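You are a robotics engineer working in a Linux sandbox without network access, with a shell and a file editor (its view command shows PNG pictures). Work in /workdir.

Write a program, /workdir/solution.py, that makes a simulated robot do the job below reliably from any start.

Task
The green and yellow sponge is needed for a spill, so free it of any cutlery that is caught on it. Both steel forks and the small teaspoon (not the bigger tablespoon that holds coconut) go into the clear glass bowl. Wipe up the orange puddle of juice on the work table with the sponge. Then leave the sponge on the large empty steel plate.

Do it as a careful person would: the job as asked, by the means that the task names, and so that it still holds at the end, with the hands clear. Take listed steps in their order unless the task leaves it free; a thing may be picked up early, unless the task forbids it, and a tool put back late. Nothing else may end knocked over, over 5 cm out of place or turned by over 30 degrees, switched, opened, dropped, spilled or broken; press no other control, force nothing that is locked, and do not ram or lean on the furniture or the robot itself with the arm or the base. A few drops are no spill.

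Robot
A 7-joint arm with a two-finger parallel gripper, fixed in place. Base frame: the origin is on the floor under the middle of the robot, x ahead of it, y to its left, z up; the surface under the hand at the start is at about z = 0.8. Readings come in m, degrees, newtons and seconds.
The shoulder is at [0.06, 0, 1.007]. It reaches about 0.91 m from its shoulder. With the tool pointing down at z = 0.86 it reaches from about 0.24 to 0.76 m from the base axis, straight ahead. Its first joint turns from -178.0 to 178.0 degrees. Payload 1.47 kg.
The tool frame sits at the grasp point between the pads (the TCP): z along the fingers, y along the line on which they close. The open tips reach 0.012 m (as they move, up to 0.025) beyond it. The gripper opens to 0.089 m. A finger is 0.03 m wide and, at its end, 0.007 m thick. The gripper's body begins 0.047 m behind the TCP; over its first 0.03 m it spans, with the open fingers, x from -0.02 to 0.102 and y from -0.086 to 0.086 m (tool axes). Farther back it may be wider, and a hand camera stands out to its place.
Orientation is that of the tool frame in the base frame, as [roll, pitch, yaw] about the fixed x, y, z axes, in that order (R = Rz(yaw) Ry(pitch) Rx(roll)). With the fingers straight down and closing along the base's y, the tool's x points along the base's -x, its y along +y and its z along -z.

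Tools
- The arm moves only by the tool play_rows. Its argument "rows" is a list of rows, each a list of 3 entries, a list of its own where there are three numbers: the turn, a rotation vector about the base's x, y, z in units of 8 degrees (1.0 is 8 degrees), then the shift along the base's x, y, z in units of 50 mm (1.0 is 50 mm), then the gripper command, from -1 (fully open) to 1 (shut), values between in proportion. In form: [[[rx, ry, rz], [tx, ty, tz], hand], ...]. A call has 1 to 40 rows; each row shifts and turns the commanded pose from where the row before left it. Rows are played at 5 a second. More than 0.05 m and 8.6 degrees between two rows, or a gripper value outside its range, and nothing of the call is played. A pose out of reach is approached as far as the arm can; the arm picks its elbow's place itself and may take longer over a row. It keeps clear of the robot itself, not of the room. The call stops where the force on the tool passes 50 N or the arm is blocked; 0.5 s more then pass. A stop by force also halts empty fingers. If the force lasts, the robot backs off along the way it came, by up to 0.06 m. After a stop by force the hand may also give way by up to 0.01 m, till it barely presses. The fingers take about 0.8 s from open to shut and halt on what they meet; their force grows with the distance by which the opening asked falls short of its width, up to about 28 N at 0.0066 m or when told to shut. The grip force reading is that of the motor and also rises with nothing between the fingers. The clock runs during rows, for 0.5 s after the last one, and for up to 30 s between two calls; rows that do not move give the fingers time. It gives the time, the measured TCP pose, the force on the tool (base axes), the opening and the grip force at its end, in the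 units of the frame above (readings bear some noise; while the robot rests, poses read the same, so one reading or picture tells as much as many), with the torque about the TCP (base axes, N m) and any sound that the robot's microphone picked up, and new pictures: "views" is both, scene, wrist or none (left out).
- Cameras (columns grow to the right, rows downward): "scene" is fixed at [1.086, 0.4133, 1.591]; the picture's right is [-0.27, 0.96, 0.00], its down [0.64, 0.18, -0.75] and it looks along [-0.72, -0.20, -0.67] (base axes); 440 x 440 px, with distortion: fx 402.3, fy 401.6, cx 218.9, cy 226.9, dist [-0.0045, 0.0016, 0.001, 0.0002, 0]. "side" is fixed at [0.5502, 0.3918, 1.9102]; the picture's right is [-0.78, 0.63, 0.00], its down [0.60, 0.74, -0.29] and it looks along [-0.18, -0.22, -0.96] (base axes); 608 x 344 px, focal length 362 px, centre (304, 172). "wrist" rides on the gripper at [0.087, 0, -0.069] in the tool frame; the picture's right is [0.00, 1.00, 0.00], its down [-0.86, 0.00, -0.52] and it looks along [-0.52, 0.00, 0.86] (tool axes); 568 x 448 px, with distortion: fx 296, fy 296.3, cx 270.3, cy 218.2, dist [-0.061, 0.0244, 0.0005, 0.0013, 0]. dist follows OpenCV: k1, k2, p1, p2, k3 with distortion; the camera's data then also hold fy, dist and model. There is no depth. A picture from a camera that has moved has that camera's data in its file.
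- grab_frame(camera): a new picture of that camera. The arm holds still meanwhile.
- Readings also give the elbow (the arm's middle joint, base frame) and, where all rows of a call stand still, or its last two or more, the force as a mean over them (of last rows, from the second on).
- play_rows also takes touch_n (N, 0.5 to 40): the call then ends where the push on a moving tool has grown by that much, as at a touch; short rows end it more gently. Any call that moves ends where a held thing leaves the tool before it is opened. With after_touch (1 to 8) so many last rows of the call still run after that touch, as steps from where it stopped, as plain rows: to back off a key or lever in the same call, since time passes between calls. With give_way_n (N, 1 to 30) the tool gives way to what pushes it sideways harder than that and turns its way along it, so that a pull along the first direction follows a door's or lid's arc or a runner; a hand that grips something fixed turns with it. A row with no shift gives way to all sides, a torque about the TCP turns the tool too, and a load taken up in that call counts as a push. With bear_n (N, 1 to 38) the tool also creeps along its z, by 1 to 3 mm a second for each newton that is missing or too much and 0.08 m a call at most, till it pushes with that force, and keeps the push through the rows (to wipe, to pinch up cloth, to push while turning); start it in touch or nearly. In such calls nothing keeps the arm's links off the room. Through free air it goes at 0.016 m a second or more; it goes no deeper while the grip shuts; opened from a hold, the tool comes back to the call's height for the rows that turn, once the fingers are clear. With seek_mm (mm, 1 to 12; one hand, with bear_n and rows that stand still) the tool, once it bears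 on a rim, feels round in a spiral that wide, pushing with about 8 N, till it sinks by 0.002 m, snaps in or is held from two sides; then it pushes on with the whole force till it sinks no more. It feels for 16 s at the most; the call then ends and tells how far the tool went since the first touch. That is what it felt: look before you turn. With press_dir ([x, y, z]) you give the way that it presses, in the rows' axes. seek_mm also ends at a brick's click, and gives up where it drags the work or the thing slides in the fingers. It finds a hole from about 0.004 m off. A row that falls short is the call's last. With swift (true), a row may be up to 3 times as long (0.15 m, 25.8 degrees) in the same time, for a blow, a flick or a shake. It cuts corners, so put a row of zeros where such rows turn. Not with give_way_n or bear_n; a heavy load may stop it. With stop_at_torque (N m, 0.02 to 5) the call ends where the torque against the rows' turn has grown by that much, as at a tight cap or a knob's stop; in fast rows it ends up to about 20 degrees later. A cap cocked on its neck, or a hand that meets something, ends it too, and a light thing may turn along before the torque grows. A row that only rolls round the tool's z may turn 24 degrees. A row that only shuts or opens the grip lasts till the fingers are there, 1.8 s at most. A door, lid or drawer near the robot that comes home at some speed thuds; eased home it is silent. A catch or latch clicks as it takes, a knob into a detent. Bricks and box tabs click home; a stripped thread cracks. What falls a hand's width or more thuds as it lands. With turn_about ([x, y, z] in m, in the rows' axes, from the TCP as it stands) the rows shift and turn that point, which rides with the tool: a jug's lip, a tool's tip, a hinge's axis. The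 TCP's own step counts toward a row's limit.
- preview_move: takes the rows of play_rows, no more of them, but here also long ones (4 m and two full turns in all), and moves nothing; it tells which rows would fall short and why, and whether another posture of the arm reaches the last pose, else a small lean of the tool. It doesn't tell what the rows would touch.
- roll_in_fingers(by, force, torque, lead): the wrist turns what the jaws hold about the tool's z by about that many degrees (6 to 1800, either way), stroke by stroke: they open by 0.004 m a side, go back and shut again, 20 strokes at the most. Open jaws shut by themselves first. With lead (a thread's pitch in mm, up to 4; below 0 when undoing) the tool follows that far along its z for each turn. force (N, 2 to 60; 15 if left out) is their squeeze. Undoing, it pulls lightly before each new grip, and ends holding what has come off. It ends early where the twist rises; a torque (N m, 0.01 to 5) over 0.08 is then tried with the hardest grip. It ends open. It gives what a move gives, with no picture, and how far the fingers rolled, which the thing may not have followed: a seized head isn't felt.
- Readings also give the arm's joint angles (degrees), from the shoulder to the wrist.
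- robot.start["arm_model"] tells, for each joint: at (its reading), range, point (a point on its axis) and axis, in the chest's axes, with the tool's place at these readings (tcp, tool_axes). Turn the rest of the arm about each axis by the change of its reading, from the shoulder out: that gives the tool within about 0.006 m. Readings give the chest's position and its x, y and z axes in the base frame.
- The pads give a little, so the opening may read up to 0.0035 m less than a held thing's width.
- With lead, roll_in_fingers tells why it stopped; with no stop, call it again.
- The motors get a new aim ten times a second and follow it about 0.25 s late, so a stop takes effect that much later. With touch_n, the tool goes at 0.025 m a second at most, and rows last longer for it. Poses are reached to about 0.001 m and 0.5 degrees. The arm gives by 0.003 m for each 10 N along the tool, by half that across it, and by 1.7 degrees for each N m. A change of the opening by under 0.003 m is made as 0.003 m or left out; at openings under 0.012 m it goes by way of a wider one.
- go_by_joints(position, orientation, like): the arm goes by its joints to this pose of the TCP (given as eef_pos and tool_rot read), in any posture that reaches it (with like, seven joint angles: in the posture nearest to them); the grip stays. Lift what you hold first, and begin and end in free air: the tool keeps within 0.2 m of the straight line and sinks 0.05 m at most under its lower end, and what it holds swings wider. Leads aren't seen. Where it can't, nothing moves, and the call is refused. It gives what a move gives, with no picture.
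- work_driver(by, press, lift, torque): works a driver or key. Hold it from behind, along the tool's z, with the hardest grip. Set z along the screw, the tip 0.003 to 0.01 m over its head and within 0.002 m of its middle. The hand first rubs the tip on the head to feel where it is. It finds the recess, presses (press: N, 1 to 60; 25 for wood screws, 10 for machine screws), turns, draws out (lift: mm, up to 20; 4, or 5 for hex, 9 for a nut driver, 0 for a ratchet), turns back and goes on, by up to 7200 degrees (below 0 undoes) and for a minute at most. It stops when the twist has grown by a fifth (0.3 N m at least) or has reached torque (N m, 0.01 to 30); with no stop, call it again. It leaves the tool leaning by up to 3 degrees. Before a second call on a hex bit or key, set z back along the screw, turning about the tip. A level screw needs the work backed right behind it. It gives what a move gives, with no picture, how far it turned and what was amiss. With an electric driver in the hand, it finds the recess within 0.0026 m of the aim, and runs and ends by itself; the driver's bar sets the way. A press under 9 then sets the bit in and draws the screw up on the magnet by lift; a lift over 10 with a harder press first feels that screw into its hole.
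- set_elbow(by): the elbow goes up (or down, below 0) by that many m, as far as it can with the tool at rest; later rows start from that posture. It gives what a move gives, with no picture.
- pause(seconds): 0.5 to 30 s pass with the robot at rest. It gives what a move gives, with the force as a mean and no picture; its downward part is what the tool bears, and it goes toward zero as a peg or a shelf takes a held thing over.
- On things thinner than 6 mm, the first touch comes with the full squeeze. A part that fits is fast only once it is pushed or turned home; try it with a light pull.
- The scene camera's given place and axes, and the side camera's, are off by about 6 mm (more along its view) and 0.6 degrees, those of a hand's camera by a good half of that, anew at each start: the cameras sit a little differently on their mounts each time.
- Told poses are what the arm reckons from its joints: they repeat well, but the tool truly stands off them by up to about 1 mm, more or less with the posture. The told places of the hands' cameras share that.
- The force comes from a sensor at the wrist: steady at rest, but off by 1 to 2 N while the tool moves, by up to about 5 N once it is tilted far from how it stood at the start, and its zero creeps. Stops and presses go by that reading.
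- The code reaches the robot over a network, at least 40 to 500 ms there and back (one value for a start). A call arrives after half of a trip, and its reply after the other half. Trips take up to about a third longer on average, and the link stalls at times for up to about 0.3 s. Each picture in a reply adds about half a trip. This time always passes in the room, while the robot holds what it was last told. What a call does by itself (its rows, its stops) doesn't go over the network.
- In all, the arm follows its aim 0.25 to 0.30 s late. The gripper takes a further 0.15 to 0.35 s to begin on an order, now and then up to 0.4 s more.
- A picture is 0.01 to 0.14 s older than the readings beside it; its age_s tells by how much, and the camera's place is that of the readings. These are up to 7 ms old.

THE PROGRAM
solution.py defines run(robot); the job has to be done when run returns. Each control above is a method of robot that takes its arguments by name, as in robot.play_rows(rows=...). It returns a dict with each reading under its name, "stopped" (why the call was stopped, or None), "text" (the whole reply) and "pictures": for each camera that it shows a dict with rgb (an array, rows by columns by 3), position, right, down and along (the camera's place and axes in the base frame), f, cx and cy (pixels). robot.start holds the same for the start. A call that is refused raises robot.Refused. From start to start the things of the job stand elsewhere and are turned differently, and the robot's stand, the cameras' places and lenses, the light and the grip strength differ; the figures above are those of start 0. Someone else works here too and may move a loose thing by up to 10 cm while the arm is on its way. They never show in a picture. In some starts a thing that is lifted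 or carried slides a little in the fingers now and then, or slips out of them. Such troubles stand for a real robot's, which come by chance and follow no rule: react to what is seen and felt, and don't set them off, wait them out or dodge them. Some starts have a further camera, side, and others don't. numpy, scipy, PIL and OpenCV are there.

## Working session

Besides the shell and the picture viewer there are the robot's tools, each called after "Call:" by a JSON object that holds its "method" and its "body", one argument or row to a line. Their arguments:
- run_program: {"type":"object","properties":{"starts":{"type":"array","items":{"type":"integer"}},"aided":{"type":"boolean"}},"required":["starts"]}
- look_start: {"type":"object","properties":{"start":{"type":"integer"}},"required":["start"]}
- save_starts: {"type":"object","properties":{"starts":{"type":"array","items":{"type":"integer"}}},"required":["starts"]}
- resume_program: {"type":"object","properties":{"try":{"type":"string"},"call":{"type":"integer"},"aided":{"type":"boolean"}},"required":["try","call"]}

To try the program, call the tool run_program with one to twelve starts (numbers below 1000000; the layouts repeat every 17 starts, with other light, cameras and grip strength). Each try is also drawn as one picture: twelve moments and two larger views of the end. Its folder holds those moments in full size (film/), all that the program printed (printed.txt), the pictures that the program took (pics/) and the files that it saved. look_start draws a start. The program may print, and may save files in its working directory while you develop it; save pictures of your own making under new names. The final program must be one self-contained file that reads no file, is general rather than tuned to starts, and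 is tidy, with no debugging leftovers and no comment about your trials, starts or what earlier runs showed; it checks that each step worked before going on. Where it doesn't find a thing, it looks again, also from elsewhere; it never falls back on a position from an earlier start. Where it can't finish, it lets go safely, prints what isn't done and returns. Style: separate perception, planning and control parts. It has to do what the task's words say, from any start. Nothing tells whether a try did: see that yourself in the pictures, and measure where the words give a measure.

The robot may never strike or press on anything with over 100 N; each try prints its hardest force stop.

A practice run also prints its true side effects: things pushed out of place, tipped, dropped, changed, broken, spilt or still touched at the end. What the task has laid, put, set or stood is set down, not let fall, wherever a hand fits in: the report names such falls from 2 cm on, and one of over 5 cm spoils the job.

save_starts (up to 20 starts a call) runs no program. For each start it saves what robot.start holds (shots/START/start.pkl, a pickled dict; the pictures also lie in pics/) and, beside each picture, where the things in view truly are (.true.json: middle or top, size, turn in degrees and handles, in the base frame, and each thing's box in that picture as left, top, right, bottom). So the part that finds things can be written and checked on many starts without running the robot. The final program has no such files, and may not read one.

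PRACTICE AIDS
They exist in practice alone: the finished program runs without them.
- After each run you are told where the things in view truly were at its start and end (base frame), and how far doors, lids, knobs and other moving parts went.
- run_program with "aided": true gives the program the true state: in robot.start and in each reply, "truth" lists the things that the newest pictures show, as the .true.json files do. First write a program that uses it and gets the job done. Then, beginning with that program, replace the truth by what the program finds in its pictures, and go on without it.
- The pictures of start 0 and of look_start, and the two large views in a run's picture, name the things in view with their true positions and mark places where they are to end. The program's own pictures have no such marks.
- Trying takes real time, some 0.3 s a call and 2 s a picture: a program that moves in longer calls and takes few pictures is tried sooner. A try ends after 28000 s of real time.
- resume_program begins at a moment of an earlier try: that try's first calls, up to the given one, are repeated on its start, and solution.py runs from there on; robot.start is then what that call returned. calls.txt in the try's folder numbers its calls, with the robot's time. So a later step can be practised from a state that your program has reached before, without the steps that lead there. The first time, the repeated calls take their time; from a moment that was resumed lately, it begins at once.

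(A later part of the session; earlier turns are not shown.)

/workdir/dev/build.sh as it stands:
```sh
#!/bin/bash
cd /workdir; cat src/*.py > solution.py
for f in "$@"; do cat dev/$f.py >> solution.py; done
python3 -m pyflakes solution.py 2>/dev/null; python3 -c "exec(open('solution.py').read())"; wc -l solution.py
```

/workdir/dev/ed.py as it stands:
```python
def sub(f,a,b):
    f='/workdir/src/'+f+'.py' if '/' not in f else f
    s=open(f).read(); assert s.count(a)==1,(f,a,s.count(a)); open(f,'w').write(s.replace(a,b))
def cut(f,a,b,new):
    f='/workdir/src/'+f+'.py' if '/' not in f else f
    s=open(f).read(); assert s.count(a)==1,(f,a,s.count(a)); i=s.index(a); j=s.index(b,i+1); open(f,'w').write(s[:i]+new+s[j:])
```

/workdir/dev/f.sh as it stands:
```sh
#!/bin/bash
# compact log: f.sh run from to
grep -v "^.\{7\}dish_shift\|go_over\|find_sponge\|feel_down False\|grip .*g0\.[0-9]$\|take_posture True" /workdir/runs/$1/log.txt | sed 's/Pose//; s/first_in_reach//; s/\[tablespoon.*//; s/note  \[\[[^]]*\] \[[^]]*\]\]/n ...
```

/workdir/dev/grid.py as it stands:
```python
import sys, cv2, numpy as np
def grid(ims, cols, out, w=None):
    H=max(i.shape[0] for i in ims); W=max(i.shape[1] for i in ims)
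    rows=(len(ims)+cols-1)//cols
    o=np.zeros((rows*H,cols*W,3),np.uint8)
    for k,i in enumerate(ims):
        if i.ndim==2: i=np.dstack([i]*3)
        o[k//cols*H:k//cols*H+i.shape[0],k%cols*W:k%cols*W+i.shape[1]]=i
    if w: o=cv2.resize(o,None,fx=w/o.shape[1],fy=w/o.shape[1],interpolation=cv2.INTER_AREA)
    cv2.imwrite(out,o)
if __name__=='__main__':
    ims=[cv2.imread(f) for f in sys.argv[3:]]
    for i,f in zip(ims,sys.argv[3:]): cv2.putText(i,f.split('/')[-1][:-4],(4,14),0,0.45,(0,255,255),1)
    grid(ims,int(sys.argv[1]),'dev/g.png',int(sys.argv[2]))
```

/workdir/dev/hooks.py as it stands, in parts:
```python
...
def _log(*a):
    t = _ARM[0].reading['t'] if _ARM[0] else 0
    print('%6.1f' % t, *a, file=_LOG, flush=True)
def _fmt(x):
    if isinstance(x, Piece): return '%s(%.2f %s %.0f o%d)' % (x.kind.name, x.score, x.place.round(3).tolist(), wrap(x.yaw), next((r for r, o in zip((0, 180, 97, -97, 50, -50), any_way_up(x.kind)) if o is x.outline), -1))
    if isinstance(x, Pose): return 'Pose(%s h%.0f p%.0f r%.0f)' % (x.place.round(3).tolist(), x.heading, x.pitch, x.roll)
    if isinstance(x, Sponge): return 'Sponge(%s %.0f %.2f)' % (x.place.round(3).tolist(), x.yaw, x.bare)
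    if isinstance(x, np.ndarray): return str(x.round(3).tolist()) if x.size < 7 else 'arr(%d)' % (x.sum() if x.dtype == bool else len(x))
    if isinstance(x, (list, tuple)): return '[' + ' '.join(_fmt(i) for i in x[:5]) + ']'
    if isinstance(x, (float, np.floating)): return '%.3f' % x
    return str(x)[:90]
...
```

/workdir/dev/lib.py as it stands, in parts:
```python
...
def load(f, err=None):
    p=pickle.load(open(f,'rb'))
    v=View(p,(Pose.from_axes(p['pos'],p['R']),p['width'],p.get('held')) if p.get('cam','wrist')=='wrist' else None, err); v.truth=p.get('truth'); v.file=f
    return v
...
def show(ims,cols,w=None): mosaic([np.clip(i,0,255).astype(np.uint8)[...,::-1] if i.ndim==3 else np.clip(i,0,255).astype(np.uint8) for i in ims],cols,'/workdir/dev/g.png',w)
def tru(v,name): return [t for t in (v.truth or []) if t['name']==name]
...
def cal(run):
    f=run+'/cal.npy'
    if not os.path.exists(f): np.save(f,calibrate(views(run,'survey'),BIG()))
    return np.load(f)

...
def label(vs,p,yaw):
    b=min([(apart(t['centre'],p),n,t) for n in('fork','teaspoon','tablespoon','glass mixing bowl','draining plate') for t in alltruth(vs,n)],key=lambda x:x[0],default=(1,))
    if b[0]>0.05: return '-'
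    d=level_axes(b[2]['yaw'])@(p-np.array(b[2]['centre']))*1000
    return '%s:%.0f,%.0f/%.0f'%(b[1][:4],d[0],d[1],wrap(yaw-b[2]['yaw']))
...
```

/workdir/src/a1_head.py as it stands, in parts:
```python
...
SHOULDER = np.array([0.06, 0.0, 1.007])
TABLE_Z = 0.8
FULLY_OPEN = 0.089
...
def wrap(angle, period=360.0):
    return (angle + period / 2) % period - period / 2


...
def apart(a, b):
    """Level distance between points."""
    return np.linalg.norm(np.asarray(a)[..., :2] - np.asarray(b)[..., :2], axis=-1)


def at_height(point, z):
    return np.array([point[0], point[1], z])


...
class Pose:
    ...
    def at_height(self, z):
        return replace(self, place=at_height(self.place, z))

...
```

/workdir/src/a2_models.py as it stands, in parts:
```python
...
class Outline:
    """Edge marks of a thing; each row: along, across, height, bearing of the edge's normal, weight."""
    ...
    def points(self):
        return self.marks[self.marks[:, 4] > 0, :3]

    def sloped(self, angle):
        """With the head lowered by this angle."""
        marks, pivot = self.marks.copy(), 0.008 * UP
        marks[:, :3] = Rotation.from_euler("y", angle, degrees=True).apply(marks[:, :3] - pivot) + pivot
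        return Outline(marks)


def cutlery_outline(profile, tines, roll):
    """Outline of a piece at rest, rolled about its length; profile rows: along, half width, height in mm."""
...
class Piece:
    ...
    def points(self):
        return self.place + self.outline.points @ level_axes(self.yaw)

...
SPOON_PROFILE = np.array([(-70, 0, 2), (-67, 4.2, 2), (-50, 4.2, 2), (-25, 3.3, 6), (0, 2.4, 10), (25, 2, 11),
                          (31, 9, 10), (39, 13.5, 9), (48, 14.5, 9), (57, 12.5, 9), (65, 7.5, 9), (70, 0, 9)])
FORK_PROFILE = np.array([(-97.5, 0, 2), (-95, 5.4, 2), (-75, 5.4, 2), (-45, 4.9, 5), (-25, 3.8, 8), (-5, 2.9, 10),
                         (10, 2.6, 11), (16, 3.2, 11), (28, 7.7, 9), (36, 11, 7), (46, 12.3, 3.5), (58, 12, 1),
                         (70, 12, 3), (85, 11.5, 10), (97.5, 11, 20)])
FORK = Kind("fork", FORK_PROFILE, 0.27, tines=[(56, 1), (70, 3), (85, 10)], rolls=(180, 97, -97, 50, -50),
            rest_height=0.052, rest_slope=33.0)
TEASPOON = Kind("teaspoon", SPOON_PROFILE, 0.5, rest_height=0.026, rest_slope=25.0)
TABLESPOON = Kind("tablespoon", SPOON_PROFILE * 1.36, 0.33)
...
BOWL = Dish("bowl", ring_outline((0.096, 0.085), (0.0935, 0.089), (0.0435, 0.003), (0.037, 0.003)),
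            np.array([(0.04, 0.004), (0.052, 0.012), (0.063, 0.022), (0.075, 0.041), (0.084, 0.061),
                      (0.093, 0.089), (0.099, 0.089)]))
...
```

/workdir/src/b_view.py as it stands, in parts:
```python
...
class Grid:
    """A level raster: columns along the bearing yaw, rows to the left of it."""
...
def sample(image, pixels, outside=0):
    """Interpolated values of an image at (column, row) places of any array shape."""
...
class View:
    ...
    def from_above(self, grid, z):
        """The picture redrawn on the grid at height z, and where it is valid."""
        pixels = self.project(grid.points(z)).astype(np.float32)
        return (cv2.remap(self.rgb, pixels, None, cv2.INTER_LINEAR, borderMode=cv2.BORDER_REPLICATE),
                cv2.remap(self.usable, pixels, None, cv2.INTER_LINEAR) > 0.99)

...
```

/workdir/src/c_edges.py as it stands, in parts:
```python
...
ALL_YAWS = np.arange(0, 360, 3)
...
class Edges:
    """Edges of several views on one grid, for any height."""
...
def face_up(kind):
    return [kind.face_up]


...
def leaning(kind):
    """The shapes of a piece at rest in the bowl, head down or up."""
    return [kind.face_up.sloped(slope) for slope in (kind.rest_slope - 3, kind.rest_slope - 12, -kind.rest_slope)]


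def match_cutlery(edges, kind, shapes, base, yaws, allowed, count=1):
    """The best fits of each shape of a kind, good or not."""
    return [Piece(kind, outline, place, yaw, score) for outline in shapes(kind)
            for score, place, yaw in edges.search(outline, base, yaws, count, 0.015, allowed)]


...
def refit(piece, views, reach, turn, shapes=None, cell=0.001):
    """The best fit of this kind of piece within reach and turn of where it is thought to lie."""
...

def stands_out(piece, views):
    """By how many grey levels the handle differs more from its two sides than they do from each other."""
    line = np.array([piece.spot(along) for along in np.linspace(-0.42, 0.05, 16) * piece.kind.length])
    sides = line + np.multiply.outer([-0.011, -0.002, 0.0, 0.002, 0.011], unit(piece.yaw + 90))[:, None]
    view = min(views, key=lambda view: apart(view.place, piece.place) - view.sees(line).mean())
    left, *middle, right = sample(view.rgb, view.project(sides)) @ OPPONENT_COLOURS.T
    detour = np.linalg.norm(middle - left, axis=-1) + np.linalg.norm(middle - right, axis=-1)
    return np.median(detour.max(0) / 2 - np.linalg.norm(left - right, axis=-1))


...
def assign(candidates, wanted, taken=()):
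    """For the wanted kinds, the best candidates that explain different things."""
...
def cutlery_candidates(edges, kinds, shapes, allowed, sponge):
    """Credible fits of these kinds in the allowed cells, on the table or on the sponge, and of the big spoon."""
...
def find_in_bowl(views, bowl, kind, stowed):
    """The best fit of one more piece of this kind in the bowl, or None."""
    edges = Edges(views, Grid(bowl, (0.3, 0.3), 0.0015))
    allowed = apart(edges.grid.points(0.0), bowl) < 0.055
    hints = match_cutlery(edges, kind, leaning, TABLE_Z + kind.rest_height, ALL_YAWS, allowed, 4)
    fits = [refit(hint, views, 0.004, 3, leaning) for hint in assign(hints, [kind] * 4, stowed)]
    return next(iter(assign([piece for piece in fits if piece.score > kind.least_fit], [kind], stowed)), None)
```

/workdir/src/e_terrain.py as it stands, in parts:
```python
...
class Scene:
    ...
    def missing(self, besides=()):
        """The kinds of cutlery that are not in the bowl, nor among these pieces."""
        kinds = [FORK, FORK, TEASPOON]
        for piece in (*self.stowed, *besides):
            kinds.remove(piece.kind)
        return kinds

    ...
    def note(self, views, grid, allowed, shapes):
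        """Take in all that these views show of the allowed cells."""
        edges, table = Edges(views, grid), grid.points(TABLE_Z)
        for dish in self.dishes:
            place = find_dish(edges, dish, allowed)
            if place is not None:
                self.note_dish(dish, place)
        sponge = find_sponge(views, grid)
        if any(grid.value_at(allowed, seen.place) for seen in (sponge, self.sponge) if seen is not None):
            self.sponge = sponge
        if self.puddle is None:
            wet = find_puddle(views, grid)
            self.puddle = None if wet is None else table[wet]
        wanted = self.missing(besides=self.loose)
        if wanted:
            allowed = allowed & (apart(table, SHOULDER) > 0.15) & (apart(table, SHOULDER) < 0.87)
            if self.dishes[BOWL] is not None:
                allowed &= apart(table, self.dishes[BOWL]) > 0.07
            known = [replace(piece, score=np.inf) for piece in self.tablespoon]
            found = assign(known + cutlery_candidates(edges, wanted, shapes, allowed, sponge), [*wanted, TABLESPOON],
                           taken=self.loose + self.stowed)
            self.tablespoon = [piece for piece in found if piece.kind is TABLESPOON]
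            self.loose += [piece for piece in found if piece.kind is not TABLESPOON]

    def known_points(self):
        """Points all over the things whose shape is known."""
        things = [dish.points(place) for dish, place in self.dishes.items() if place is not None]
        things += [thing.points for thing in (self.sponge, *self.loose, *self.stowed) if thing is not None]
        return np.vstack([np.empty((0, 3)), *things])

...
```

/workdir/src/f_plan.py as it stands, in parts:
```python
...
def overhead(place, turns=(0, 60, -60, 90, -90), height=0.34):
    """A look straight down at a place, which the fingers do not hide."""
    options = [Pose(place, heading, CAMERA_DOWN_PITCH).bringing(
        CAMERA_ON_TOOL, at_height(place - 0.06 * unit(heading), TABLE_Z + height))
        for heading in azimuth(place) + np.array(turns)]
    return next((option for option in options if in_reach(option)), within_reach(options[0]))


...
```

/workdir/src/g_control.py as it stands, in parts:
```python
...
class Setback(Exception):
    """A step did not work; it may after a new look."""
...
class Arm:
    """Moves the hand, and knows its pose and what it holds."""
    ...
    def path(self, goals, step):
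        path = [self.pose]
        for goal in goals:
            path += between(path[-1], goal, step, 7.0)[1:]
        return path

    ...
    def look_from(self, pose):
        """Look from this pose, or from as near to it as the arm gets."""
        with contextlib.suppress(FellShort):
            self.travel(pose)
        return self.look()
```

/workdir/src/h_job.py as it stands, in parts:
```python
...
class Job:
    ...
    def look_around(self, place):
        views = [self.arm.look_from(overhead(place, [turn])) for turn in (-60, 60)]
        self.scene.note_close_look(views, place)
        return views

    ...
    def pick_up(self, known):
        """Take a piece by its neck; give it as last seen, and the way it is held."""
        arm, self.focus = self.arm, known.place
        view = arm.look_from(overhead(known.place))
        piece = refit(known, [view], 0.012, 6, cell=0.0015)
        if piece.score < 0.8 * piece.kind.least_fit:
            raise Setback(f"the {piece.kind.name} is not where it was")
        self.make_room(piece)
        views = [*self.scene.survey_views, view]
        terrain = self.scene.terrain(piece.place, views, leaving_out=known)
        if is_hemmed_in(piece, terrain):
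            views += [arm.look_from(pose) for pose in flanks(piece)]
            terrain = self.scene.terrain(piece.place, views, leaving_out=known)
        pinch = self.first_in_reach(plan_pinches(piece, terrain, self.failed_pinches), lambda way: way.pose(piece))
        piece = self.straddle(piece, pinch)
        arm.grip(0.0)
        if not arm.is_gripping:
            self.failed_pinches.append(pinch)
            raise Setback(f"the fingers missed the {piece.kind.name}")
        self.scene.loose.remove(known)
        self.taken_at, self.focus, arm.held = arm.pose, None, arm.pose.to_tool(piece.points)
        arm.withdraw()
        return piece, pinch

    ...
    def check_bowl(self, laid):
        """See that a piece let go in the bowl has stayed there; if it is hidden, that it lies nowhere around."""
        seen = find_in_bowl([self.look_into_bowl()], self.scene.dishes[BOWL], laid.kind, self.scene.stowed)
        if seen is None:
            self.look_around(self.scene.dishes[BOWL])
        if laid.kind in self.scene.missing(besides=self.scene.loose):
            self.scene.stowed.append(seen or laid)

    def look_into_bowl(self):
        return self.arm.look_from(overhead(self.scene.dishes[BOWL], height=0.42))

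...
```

```bash
cd /workdir && cat > dev/t20.py <<'EOF'
exec(open('dev/lib.py').read())
run='runs/014_start22'; c=cal(run)
ims=[]
for n in ('p020_checkbowl','p026_checkbowl','p027_lookaround','p028_lookaround'):
    v=load(f'{run}/{n}.pkl',c); g=Grid((0.673,0.034),(0.3,0.3),0.0006); ims.append(v.from_above(g,0.85)[0])
show(ims,2)
EOF
python3 dev/t20.py
```

```text
(no output)
```

View /workdir/dev/g.png

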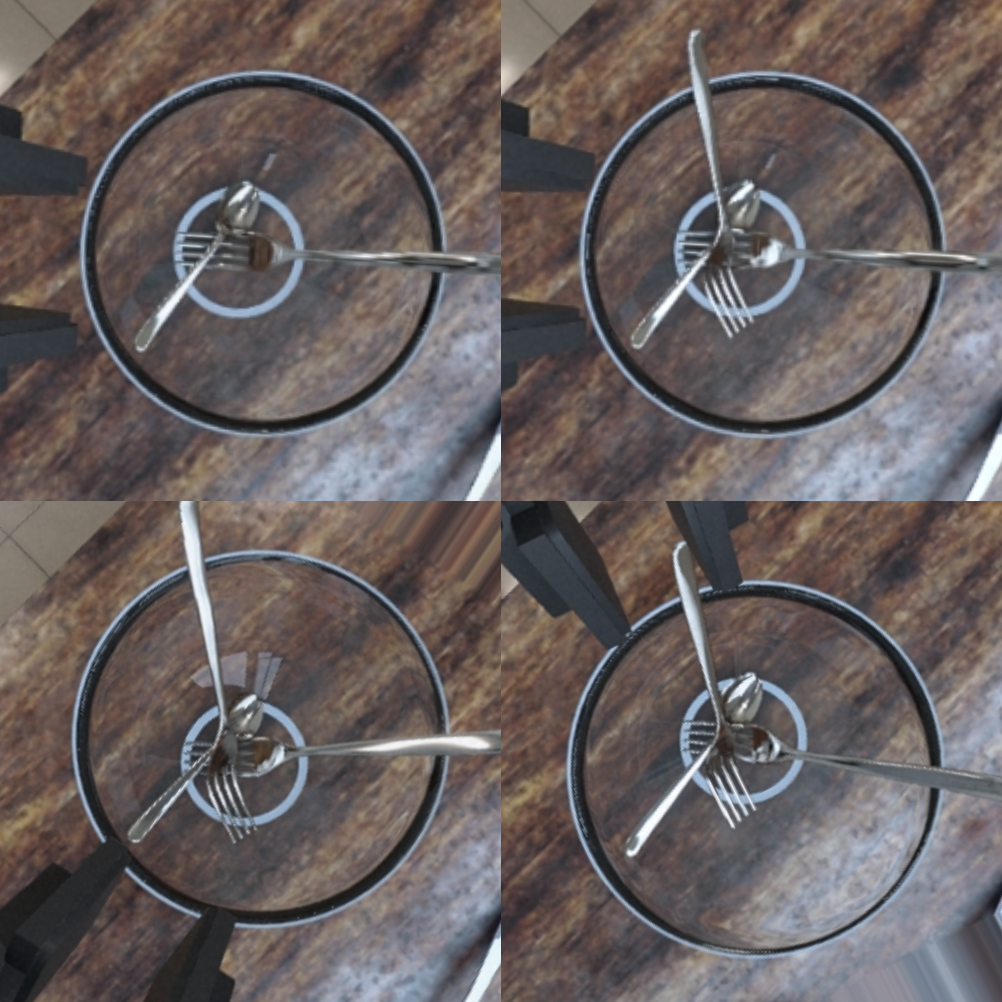

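```bash
cd /workdir && nproc && cat > dev/t21.py <<'EOF'
exec(open('dev/lib.py').read())
from multiprocessing import Pool
cv2.setNumThreads(1)
def shapes_of(kind,rolls):
    prof=FORK_PROFILE if kind is FORK else SPOON_PROFILE
    tines=[(56, 1), (70, 3), (85, 10)] if kind is FORK else ()
    return [(r,s,cutlery_outline(prof,tines,r).sloped(s)) for r in rolls for s in (kind.rest_slope-3,kind.rest_slope-12,-kind.rest_slope)]
def one(f):
    run=os.path.dirname(f); v=load(f,cal(run)); b=tru(v,'glass mixing bowl')
    if not b: return ''
    bowl=at_height(b[0]['centre'],0.8); inb=[t for t in v.truth if t['name'] in('fork','teaspoon') and apart(t['centre'],bowl)<0.09]
    edges=Edges([v],Grid(bowl,(0.3,0.3),0.0015)); allowed=apart(edges.grid.points(0.0),bowl)<0.055
    out=f[5:-4].replace('_checkbowl','').replace('_start',':')+' '
    for kind in (FORK,TEASPOON):
        S=shapes_of(kind,(0,25,-25,50,-50,97,-97,180) if kind is FORK else (0,40,-40,180)); name={id(o):(r,s) for r,s,o in S}
        sh=lambda k:[o for r,s,o in S]
        for _,_,o in S: object.__setattr__(o,'doubt',0)
        hints=match_cutlery(edges,kind,sh,0.8+kind.rest_height,ALL_YAWS,allowed,3)
        fits=assign([refit(h,[v],0.004,3,lambda k:[o for r,s,o in S if r==name[id(h.outline)][0]]) for h in assign(hints,[kind]*5)],[kind]*5)
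        def lab(p):
            for t in inb:
                if abs(wrap(t['yaw']-p.yaw,180))<15 and apart(t['centre'],p.place)<0.05: return t['name'][0].upper()
            return 'x'
        out+=kind.name[0]+': '+' '.join('%s%.2f/%d'%(lab(p),p.score,name[id(p.outline)][0]) for p in fits[:4])+'  '
    return out+'n=%d'%len(inb)
fs=sorted(glob.glob('runs/01[24]_*/p*_checkbowl.pkl')+glob.glob('runs/014*/p*_countbowl.pkl'))
with Pool(4) as P:
    for o in P.imap(one,fs): print(o.replace('0.','.'))
EOF
time python3 dev/t21.py
```

```text
2
012:13/p014 f: F.36/97 x.32/97 x.31/97 x.28/-97  t: F.39/0 x.38/40 x.33/-40 x.33/0  n=1
012:13/p020 f: T.51/50 F.44/-97 x.32/97 x.32/-97  t: T.79/-40 x.40/0 x.35/40 F.33/-40  n=2
012:13/p026 f: F.63/97 x.40/-97 T.39/-50 F.32/-97  t: T.73/40 x.42/0 x.40/180 x.36/40  n=3
012:14/p014 f: F.45/97 x.38/-97 x.13/50 x.06/50  t: x.37/-40 x.36/40 x.31/0 x.30/180  n=1
012:14/p020 f: T.50/50 F.40/50 T.37/-97 x.36/-97  t: T.90/0 x.40/40 x.37/-40 x.25/0  n=2
012:14/p031 f: F.65/25 F.47/-97 x.46/97 F.45/97  t: F.71/40 T.50/40 F.38/0 T.35/-40  n=3
012:15/p014 f: F.42/97 x.42/-97 x.30/-97 x.15/50  t: x.38/180 x.36/-40 F.33/40 x.32/-40  n=1
012:15/p020 f: T.56/50 F.45/97 F.41/-50 T.34/-97  t: T.90/0 x.78/40 x.43/40 x.36/180  n=2
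012:15/p026 f: F.56/-97 T.50/50 F.44/97 F.44/-50  t: T.87/0 x.38/0 F.36/-40 x.29/0  n=3
012:16/p014 f: F.47/97 x.27/-97 F.25/97 x.16/-97  t: F.31/-40 x.27/0 x.25/40 x.25/180  n=1
012:16/p020 f: F.52/97 T.46/-50 F.45/-97 x.30/25  t: T.94/180 x.50/40 x.44/40 x.42/180  n=2
012:16/p026 f: T.64/-97 F.54/-97 F.48/-97 F.44/97  t: T.89/180 x.46/40 x.45/180  n=3
012:17/p014 f: F.45/180 x.34/97 x.32/-97 x.28/-97  t: x.43/40 x.42/40 x.34/0 x.28/-40  n=1
012:17/p020 f: T.51/50 x.44/97 F.33/97 F.22/-50  t: T1.08/0 x.37/0 x.26/180  n=2
012:17/p026 f: x.52/-97 T.47/50 F.44/-50 T.36/-97  t: T.85/40 x.40/-40 x.37/180 x.34/40  n=3
012:20/p014 f: F.46/-97 F.44/97 x.34/-97 x.18/-97  t: F.38/40 x.32/40 x.31/0 x.26/0  n=1
012:20/p020 f: x.45/-97 x.34/-50 F.32/-97 T.27/50  t: T.67/180 F.34/-40 x.30/40 x.27/0  n=2
012:20/p026 f: F.52/180 x.45/-97 F.38/97 x.24/-97  t: T.42/0 F.39/-40 x.34/40 x.23/180  n=3
012:21/p014 f: F.35/97 x.32/-97 x.07/-50 x.04/50  t: x.31/0 x.30/40 x.26/-40 x.25/40  n=1
012:21/p022 f: T.61/50 F.48/-97 T.32/-97 x.28/97  t: T1.06/0 x.62/40  n=2
012:21/p028 f: F.69/50 F.49/-97 F.48/-97 T.44/50  t: T.79/40 F.60/40 T.49/40  n=3
014:13/p014 f: F.41/0 x.32/97 x.31/-97 x.22/-97  t: x.40/40 x.30/-40 x.30/180 x.29/0  n=1
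014:13/p020 f: T.75/-50 F.54/-50 T.30/50 x.20/97  t: T.72/-40  n=2
014:13/p031 f: F.81/180 T.66/-50 F.48/-50 x.45/-97  t: F.75/40 T.71/-40 T.57/40 F.30/40  n=3
014:18/p014 f: F.41/180 x.41/-97 x.40/97 x.18/-97  t: x.34/180 x.33/-40 F.30/40 x.28/40  n=1
014:18/p020 f: x.41/97 T.40/97 x.39/-97 F.35/0  t: T.67/180 T.49/0 x.39/180 x.32/0  n=2
014:18/p026 f: T.45/97 F.43/-97 F.40/97 T.34/97  t: T.58/180 x.38/40 x.33/-40  n=3
014:19/p014 f: x.50/-97 F.42/97 x.27/-50  t: x.35/0 x.34/40 x.30/40 F.30/40  n=1
014:19/p020 f: x.49/-97 F.48/180 x.29/97 T.26/97  t: T.45/180 x.35/40 x.28/-40 x.23/0  n=2
014:19/p028 f: F.61/50 F.46/-97 F.42/97 x.30/97  t: F.71/40 F.66/-40 T.44/180 x.39/0  n=3
014:22/p014 f: F.43/0 x.41/-97 x.37/-97 x.22/-50  t: x.38/-40 x.32/0 x.30/40 x.24/0  n=1
014:22/p020 f: T.37/-50 F.33/-97 x.33/97 x.32/97  t: T.64/-40 T.61/40 x.33/-40 x.31/40  n=2
014:22/p026 f: F.71/97 T.36/97 F.35/97 F.33/97  t: T.63/0 F.51/40 x.42/0 x.40/180  n=3
014:22/p038_countbowl f: F.63/97 F.37/97 T.31/-50 x.31/97  t: T.69/-40 F.51/180 T.48/40 x.43/0  n=3
014:22/p039_countbowl f: F.61/97 F.41/97 F.35/97 x.35/97  t: T.71/-40 F.65/40 T.50/40 x.42/180  n=3
014:22/p048_countbowl f: F.68/50 F.43/-97 F.41/97 F.37/-97  t: T.58/0 F.51/40 x.45/180 x.30/0  n=3
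014:22/p057_countbowl f: F.66/97 F.48/-97 F.40/97 T.34/97  t: T.60/0 F.51/180 x.37/0 x.36/180  n=3
014:22/p066_countbowl f: F.68/97 T.52/-50 F.50/97 F.47/-97  t: T.64/-40 T.60/0 F.55/40 x.40/0  n=3
014:25/p014 f: x.39/-97 F.35/97 x.25/-50 x.25/97  t: F.38/-40 x.31/-40 x.30/-40 x.27/180  n=1
014:25/p020 f: T.69/50 T.42/-97 x.36/-97 F.31/97  t: T.96/0 x.70/40 F.43/-40 x.36/-40  n=2
014:25/p026 f: F.70/97 F.67/-97 F.38/-97 F.29/97  t: F.46/40 F.41/-40 T.40/0 x.38/180  n=3
real	9m8.228s
user	17m33.773s
sys	0m10.173s
```

```bash
cd /workdir && dev/f.sh 014_start13 160 235 | cut -c1-150; grep -h SETBACK runs/0{09,10,11,12,14}_*/log.txt | grep -v "fell short" | cut -c1-100; grep -c . runs/014_start18/log.txt; grep -B2 -A2 " 208\.\| 20[0-9]\." runs/014_start18/log.txt | cut -c1-160
```

```text
 169.9    pic 21 pickup fork[.393,.413,.811] spon[.311,.283,.816]
 169.9  Pinch(along=-.003,turn=180,pitch=0,roll=0) 
 177.4    pic 22 follow fork[.393,.413,.811]
 177.4 follow fork(.80 [.391,.416,.8] -48 o0) 
 182.9    pic 23 follow fork[.356,.458,.811]
 182.9 SETBACK the fork has been moved ([.39,.418,.844] h132 p-0 r-0) F[.1,.1,.3] w.0260 g.1
 193.2    pic 24 lookaround fork[.356,.458,.811]
 199.2    pic 25 lookaround 
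 199.2 note [fork(.69 [.356,.46,.8] -48 o0)] [] [.178,.391,.8]
 214.6    pic 26 pickup fork[.356,.458,.811] spon[.311,.283,.816]
 214.6  Pinch(along=-.003,turn=180,pitch=0,roll=0) 
 223.3    pic 27 follow fork[.356,.458,.811]
 223.3 follow fork(.86 [.353,.46,.8] -48 o0) 
 228.7    pic 28 follow fork[.356,.458,.811]
 228.7 follow fork(.73 [.354,.459,.8] -48 o0) 
  93.3 SETBACK what the hand held has slipped out Pose([0.603, -0.036, 0.888] h-4 p33 r0) F[-0.1, 0.
 201.7 SETBACK the fork has been moved Pose([0.236, 0.333, 0.841] h226 p0 r0) F[0.0, 0.4, 0.1] w0.02
 366.9 SETBACK the fork is not where it was Pose([0.41, -0.081, 1.036] h61 p31 r-0) F[-0.8, 0.0, -0.
 397.6 SETBACK the fork has been moved Pose([0.285, 0.26, 0.963] h-40 p-0 r-0) F[-0.1, 0.3, 0.5] w0.
 433.0 SETBACK the fork has been moved Pose([0.263, 0.107, 0.935] h-48 p0 r-0) F[0.1, -0.3, 0.3] w0.
 231.8 SETBACK the fork is not where it was Pose([0.458, 0.011, 1.036] h2 p31 r0) F[0.7, -0.8, 0.0] 
  81.7 SETBACK the fingers missed the fork Pose([0.352, 0.344, 0.86] h136 p-0 r0) F[0.1, 0.1, 1.2] w
 133.8 SETBACK the fingers missed the fork Pose([0.346, 0.358, 0.86] h135 p-0 r-0) F[0.3, 0.3, 0.5] 
 183.9 SETBACK the fingers missed the fork Pose([0.373, 0.342, 0.859] h132 p-0 r0) F[0.4, 0.4, 0.2] 
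 281.3 SETBACK something is in the way of the fork Pose([0.625, 0.301, 0.875] h133 p-0 r-0) F[-0.3, 
 323.8 SETBACK something is in the way of the fork Pose([0.36, 0.363, 0.854] h140 p0 r-0) F[0.4, 0.8
 374.2 SETBACK the fingers missed the fork Pose([0.622, 0.287, 0.834] h135 p12 r-22) F[0.3, 0.6, -0.
 415.9 SETBACK something is in the way of the fork Pose([0.384, 0.343, 0.846] h139 p-0 r-0) F[1.0, 1
 551.1 SETBACK what the hand held has slipped out Pose([0.664, 0.064, 0.888] h7 p37 r0) F[0.7, 0.6, 
 579.7 SETBACK the fork is not where it was Pose([0.432, 0.038, 1.036] h6 p31 r-0) F[0.5, 0.6, 0.0] 
 604.9 SETBACK the fork is not where it was Pose([0.356, 0.169, 1.036] h104 p31 r0) F[0.2, 1.1, 0.3]
  75.4 SETBACK the fingers missed the fork Pose([0.393, 0.044, 0.859] h91 p0 r0) F[1.1, 0.3, 1.5] w0
 127.0 SETBACK the fingers missed the fork Pose([0.398, 0.045, 0.857] h96 p-0 r22) F[0.5, -1.0, 1.9]
 176.3 SETBACK what the hand held has slipped out Pose([0.351, 0.045, 0.899] h91 p-0 r0) F[0.1, 0.2,
 316.9 SETBACK something is in the way of the fork Pose([0.412, 0.044, 0.85] h103 p-0 r0) F[1.4, 0.1
 363.4 SETBACK what the hand held has slipped out Pose([0.436, 0.022, 0.861] h104 p12 r22) F[-0.1, -
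 199.0 SETBACK something is in the way of the fork Pose([0.634, 0.291, 0.872] h132 p-0 r-0) F[0.4, -
 286.4 SETBACK the sponge has been moved Pose([0.258, 0.213, 1.036] h124 p31 r-0) F[0.1, 0.2, 0.1] w
 300.4 SETBACK the sponge has been moved Pose([0.195, 0.25, 1.036] h139 p31 r0) F[0.3, 0.0, 0.0] w0.
 302.3 SETBACK the arm was stopped: stopped in row 1: the arm was blocked (forearm on something outs
 320.1 SETBACK the sponge has been moved Pose([0.194, 0.25, 1.037] h139 p31 r-0) F[0.1, 0.3, 0.1] w0
 212.2 SETBACK the fork has been moved Pose([0.5, 0.023, 0.843] h-98 p-0 r0) F[-0.1, 0.1, 0.0] w0.02
 182.9 SETBACK the fork has been moved Pose([0.39, 0.418, 0.844] h132 p-0 r-0) F[0.1, 0.1, 0.3] w0.0
 268.1 SETBACK the fork is not where it was Pose([0.551, -0.049, 1.034] h-6 p31 r0) F[0.1, -0.2, 0.1
 295.8 SETBACK the fork is not where it was Pose([0.52, 0.069, 1.036] h9 p31 r0) F[0.1, -0.3, 0.2] w
 323.9 SETBACK the fork is not where it was Pose([0.49, -0.019, 1.035] h-2 p31 r0) F[0.2, -0.2, 0.2]
106
 195.8    pic 22 follow fork[0.593, 0.535, 0.811]
 195.8 follow fork(0.99 [0.594, 0.534, 0.8] -120 o0) 
 201.3 feel_down False Pose([0.608, 0.56, 0.845] h60 p22 r0) F[0.0, 0.0, 0.1] w0.0261 g0.1 goal z 0.846
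 201.3    pic 23 follow fork[0.593, 0.535, 0.811]
 201.3 follow fork(0.65 [0.595, 0.535, 0.8] -119 o0) 
 204.1 grip  Pose([0.609, 0.561, 0.843] h61 p22 r-0) F[0.0, 0.1, -0.1] w0.0168 g0.0
 208.5 feel_down True Pose([0.613, 0.566, 0.829] h61 p22 r-0) F[0.1, -0.1, 0.7] w0.0168 g0.1 goal z 0.824
 211.1 grip  Pose([0.612, 0.565, 0.829] h61 p22 r-0) F[-0.2, 0.2, -0.1] w0.0096 g27.2
 214.7 first_in_reach Pose([0.685, -0.029, 0.894] h-59 p47 r0) 
--
 326.3 find_sponge Sponge([0.343, 0.562, 0.832] 64 1.00) 
 326.3 note  [[0.663, 0.004, 0.8] [0.339, 0.562, 0.8]] [] [tablespoon(0.38 [0.792, 0.232, 0.8] 124 o0)] [0.214, 0.425, 0.8]
 326.3 END cpu 77.671758703 lowest elbow [1.089, 208.5]
```

```bash
cd /workdir && cat > /tmp/e.py <<'EOF'
exec(open('/workdir/dev/ed.py').read())
sub('a2_models','        return Outline(marks)\n','        return replace(self, marks=marks)\n')
sub('c_edges','''    """The shapes of a piece at rest in the bowl, head down or up."""
    return [kind.face_up.sloped(slope) for slope in (kind.rest_slope - 3, kind.rest_slope - 12, -kind.rest_slope)]
''','''    """The shapes of a piece at rest in the bowl: on its bottom, head down or up, or tumbled on top of others."""
    return ([kind.face_up.sloped(slope) for slope in (kind.rest_slope - 3, kind.rest_slope - 12, -kind.rest_slope)]
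            + [outline.sloped(kind.rest_slope - 7) for outline in kind.tumbled])
''')
cut('c_edges','    fits = [refit(hint, views, 0.004, 3, leaning)','\n\n','''    fits = [refit(hint, views, 0.004, 3) for hint in assign(hints, [kind] * 6, stowed)]
    sure = [piece for piece in fits if piece.score > kind.least_fit + 2 * piece.outline.doubt]
    return next(iter(assign(sure, [kind], stowed)), None)''') if False else None
s=open('/workdir/src/c_edges.py').read()
i=s.index('    fits = [refit(hint, views, 0.004, 3, leaning)')
s=s[:i]+'''    fits = [refit(hint, views, 0.004, 3) for hint in assign(hints, [kind] * 6, stowed)]
    sure = [piece for piece in fits if piece.score > kind.least_fit + 2 * piece.outline.doubt]
    return next(iter(assign(sure, [kind], stowed)), None)

'''
open('/workdir/src/c_edges.py','w').write(s)
EOF
python3 /tmp/e.py; tail -c 700 src/c_edges.py; echo ------; head -5 src/d_colour.py
cat > dev/t22.py <<'EOF'
exec(open('dev/lib.py').read())
from multiprocessing import Pool
cv2.setNumThreads(1)
def one(run):
    out=run[5:]+' '; stowed=[]
    for f,kind in zip(sorted(glob.glob(run+'/p*_checkbowl.pkl')),(FORK,TEASPOON,FORK)):
        v=load(f,cal(run)); b=tru(v,'glass mixing bowl'); bowl=at_height(b[0]['centre'],0.8)
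        t0=time.time(); p=find_in_bowl([v],bowl,kind,stowed); dt=time.time()-t0
        out+='| %s '%(None if p is None else '%.2f d%.2f %s'%(p.score,p.outline.doubt,label([v],p.place,p.yaw)))
        if p is not None: stowed.append(p)
        if len(stowed)==2 or len(stowed)==1:
            q=find_in_bowl([v],bowl,FORK,stowed)
            if q is not None: out+=' FALSE %.2f d%.2f '%(q.score,q.outline.doubt)
    return out+' %.1fs'%dt
with Pool(2) as P:
    for o in P.imap(one,sorted(glob.glob('runs/01[24]_*'))): print(o.replace('0.','.'))
EOF
time python3 dev/t22.py
```

```text
 piece in assign(pieces, [FORK, TEASPOON] * 5)]
    return [piece for piece in pieces if is_credible(piece, edges.views)]


def find_in_bowl(views, bowl, kind, stowed):
    """The best fit of one more piece of this kind in the bowl, or None."""
    edges = Edges(views, Grid(bowl, (0.3, 0.3), 0.0015))
    allowed = apart(edges.grid.points(0.0), bowl) < 0.055
    hints = match_cutlery(edges, kind, leaning, TABLE_Z + kind.rest_height, ALL_YAWS, allowed, 4)
    fits = [refit(hint, views, 0.004, 3) for hint in assign(hints, [kind] * 6, stowed)]
    sure = [piece for piece in fits if piece.score > kind.least_fit + 2 * piece.outline.doubt]
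    return next(iter(assign(sure, [kind], stowed)), None)

------

# ======================================================================================
# Perception: things known by their colour
# ======================================================================================

012_start13 | .36 d.00 fork:2,0/2 | .83 d.00 teas:1,-0/-2 | .58 d.00 fork:-2,-1/0  1.1s
012_start14 | .40 d.00 fork:2,2/-1 | .90 d.00 teas:-4,-1/-0 | .59 d.00 fork:-2,2/0  14.1s
012_start15 | .35 d.00 fork:-1,-2/0 | .90 d.00 teas:2,-0/-1 | .39 d.00 fork:-2,-0/1  12.3s
012_start16 | .29 d.00 fork:3,1/-1 | .87 d.00 teas:1,-1/1 | .54 d.13 fork:-14,-6/-2  8.9s
012_start17 | .39 d.00 fork:-0,2/-1 | 1.08 d.00 teas:1,-2/0 | .30 d.00 fork:1,-1/0  13.3s
012_start20 | .35 d.00 fork:-3,0/0 | .68 d.00 teas:0,0/-2 | .48 d.00 fork:-1,-1/-0  13.7s
012_start21 | .34 d.00 fork:-1,1/-0 | 1.06 d.00 teas:2,-2/-1 | .61 d.00 fork:-4,-2/-2  8.4s
014_start13 | .41 d.00 fork:1,-2/2 | .63 d.00 teas:-24,1/-6 | .83 d.13 fork:5,4/-2  7.1s
014_start18 | .42 d.00 fork:-2,-0/0 | .64 d.00 teas:-9,2/0 | None  9.6s
014_start19 | .47 d.00 fork:0,2/0 | None | .56 d.13 fork:-15,3/3  13.6s
014_start22 | .41 d.00 fork:1,-2/0 | .64 d.00 teas:-10,3/-4 | .68 d.13 fork:1,6/3  11.4s
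014_start25 | .40 d.00 fork:-1,-1/-1 | .96 d.00 teas:2,-2/0 | .61 d.13 fork:-3,1/6  11.6s
real	5m56.030s
user	11m15.654s
sys	0m8.181s
```

```bash
cd /workdir && cat > /tmp/e.py <<'EOF'
exec(open('/workdir/dev/ed.py').read())
cut('e_terrain','        wanted = self.missing(besides=self.loose)\n        if wanted:','    def known_points','''        if self.missing(besides=self.loose):
            reachable = (apart(table, SHOULDER) > 0.15) & (apart(table, SHOULDER) < 0.87)
            self.note_cutlery(edges, allowed & reachable, shapes, sponge)

    def note_cutlery(self, edges, allowed, shapes, sponge):
        """Look for the pieces whose place is not known; none can lie under the bowl's foot."""
        wanted, bowl = self.missing(besides=self.loose), self.dishes[BOWL]
        if bowl is not None:
            allowed = allowed & (apart(edges.grid.points(TABLE_Z), bowl) > 0.07)
        candidates = [piece for piece in cutlery_candidates(edges, wanted, shapes, allowed, sponge)
                      if bowl is None or apart(piece.points, bowl).min() > BOWL.face[0, 0]]
        known = [replace(piece, score=np.inf) for piece in self.tablespoon]
        found = assign(known + candidates, [*wanted, TABLESPOON], taken=self.loose + self.stowed)
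        self.tablespoon = [piece for piece in found if piece.kind is TABLESPOON]
        self.loose += [piece for piece in found if piece.kind is not TABLESPOON]

''')
sub('h_job','''        view = arm.look_from(overhead(known.place))
        piece = refit(known, [view], 0.012, 6, cell=0.0015)
        if piece.score < 0.8 * piece.kind.least_fit:
            raise Setback(f"the {piece.kind.name} is not where it was")
''','''        view = arm.look_from(overhead(known.place))
        piece = confirm(known, view)
        if piece is None:
            raise Setback(f"the {known.kind.name} is not where it was")
''')
sub('c_edges','def stands_out(piece, views):','''def confirm(piece, view):
    """The piece as a new view shows it, or None if it is not there."""
    piece = refit(piece, [view], 0.012, 6, cell=0.0015)
    return piece if piece.score > 0.8 * piece.kind.least_fit else None


def stands_out(piece, views):''')
cut('h_job','        seen = find_in_bowl([self.look_into_bowl()]','    def look_into_bowl','''        scene = self.scene
        seen = find_in_bowl([self.look_into_bowl()], scene.dishes[BOWL], laid.kind, scene.stowed)
        if seen is None:
            self.look_around(scene.dishes[BOWL])
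            scene.loose = [piece for piece in scene.loose if confirm(piece, self.arm.look_from(overhead(piece.place)))]
        if laid.kind in scene.missing(besides=scene.loose):
            scene.stowed.append(seen or laid)

''')
EOF
python3 /tmp/e.py
cat > dev/slip.py <<'EOF'

import os as _os, random as _rnd
_rnd.seed(_os.urandom(8))
_SL = dict(n=0, last=None, todo={})
def _plan():
    which = _rnd.sample([1, 2, 3], 1) + ['sponge'] * (_rnd.random() < 0.7)
    for w in which: _SL['todo'][w] = (_rnd.choice([0, 1, 2, 2, 2]), _rnd.uniform(0.15, 0.85))
    print('slips', _SL['todo'])
_play2 = Arm.play
def _p2(self, path, **o):
    if _SL['last'] is None and not _SL['n']: _plan(); _SL['last'] = 0
    if self.held is not None:
        if self.held is not _SL['last']: _SL['last'] = self.held; _SL['n'] += 1; _SL['k'] = -1
        _SL['k'] += 1
        key = 'sponge' if self.reading['width'] > 0.03 else _SL['n']
        if key in _SL['todo'] and _SL['todo'][key][0] == _SL['k']:
            frac = _SL['todo'].pop(key)[1]; cut = max(2, int(len(path) * frac))
            _play2(self, path[:cut], **o)
            w = 1 - 2 * min(self.reading['width'] + 0.02, FULLY_OPEN) / FULLY_OPEN
            self.robot.play_rows(rows=[[[0, 0, 0], [0, 0, 0], w]] * 5)
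            self.reading = self.robot.play_rows(rows=[[[0, 0, 0], [0, 0, 0], self.finger_command]] * 5)
            _log('DEV SLIP', key, _fmt(self.pose))
            return _play2(self, path[cut - 1:] if cut < len(path) and self.is_gripping else [self.pose, self.pose], **o)
    return _play2(self, path, **o)
Arm.play = _p2
EOF
dev/build.sh hooks slip
```

```text
1677 solution.py
```

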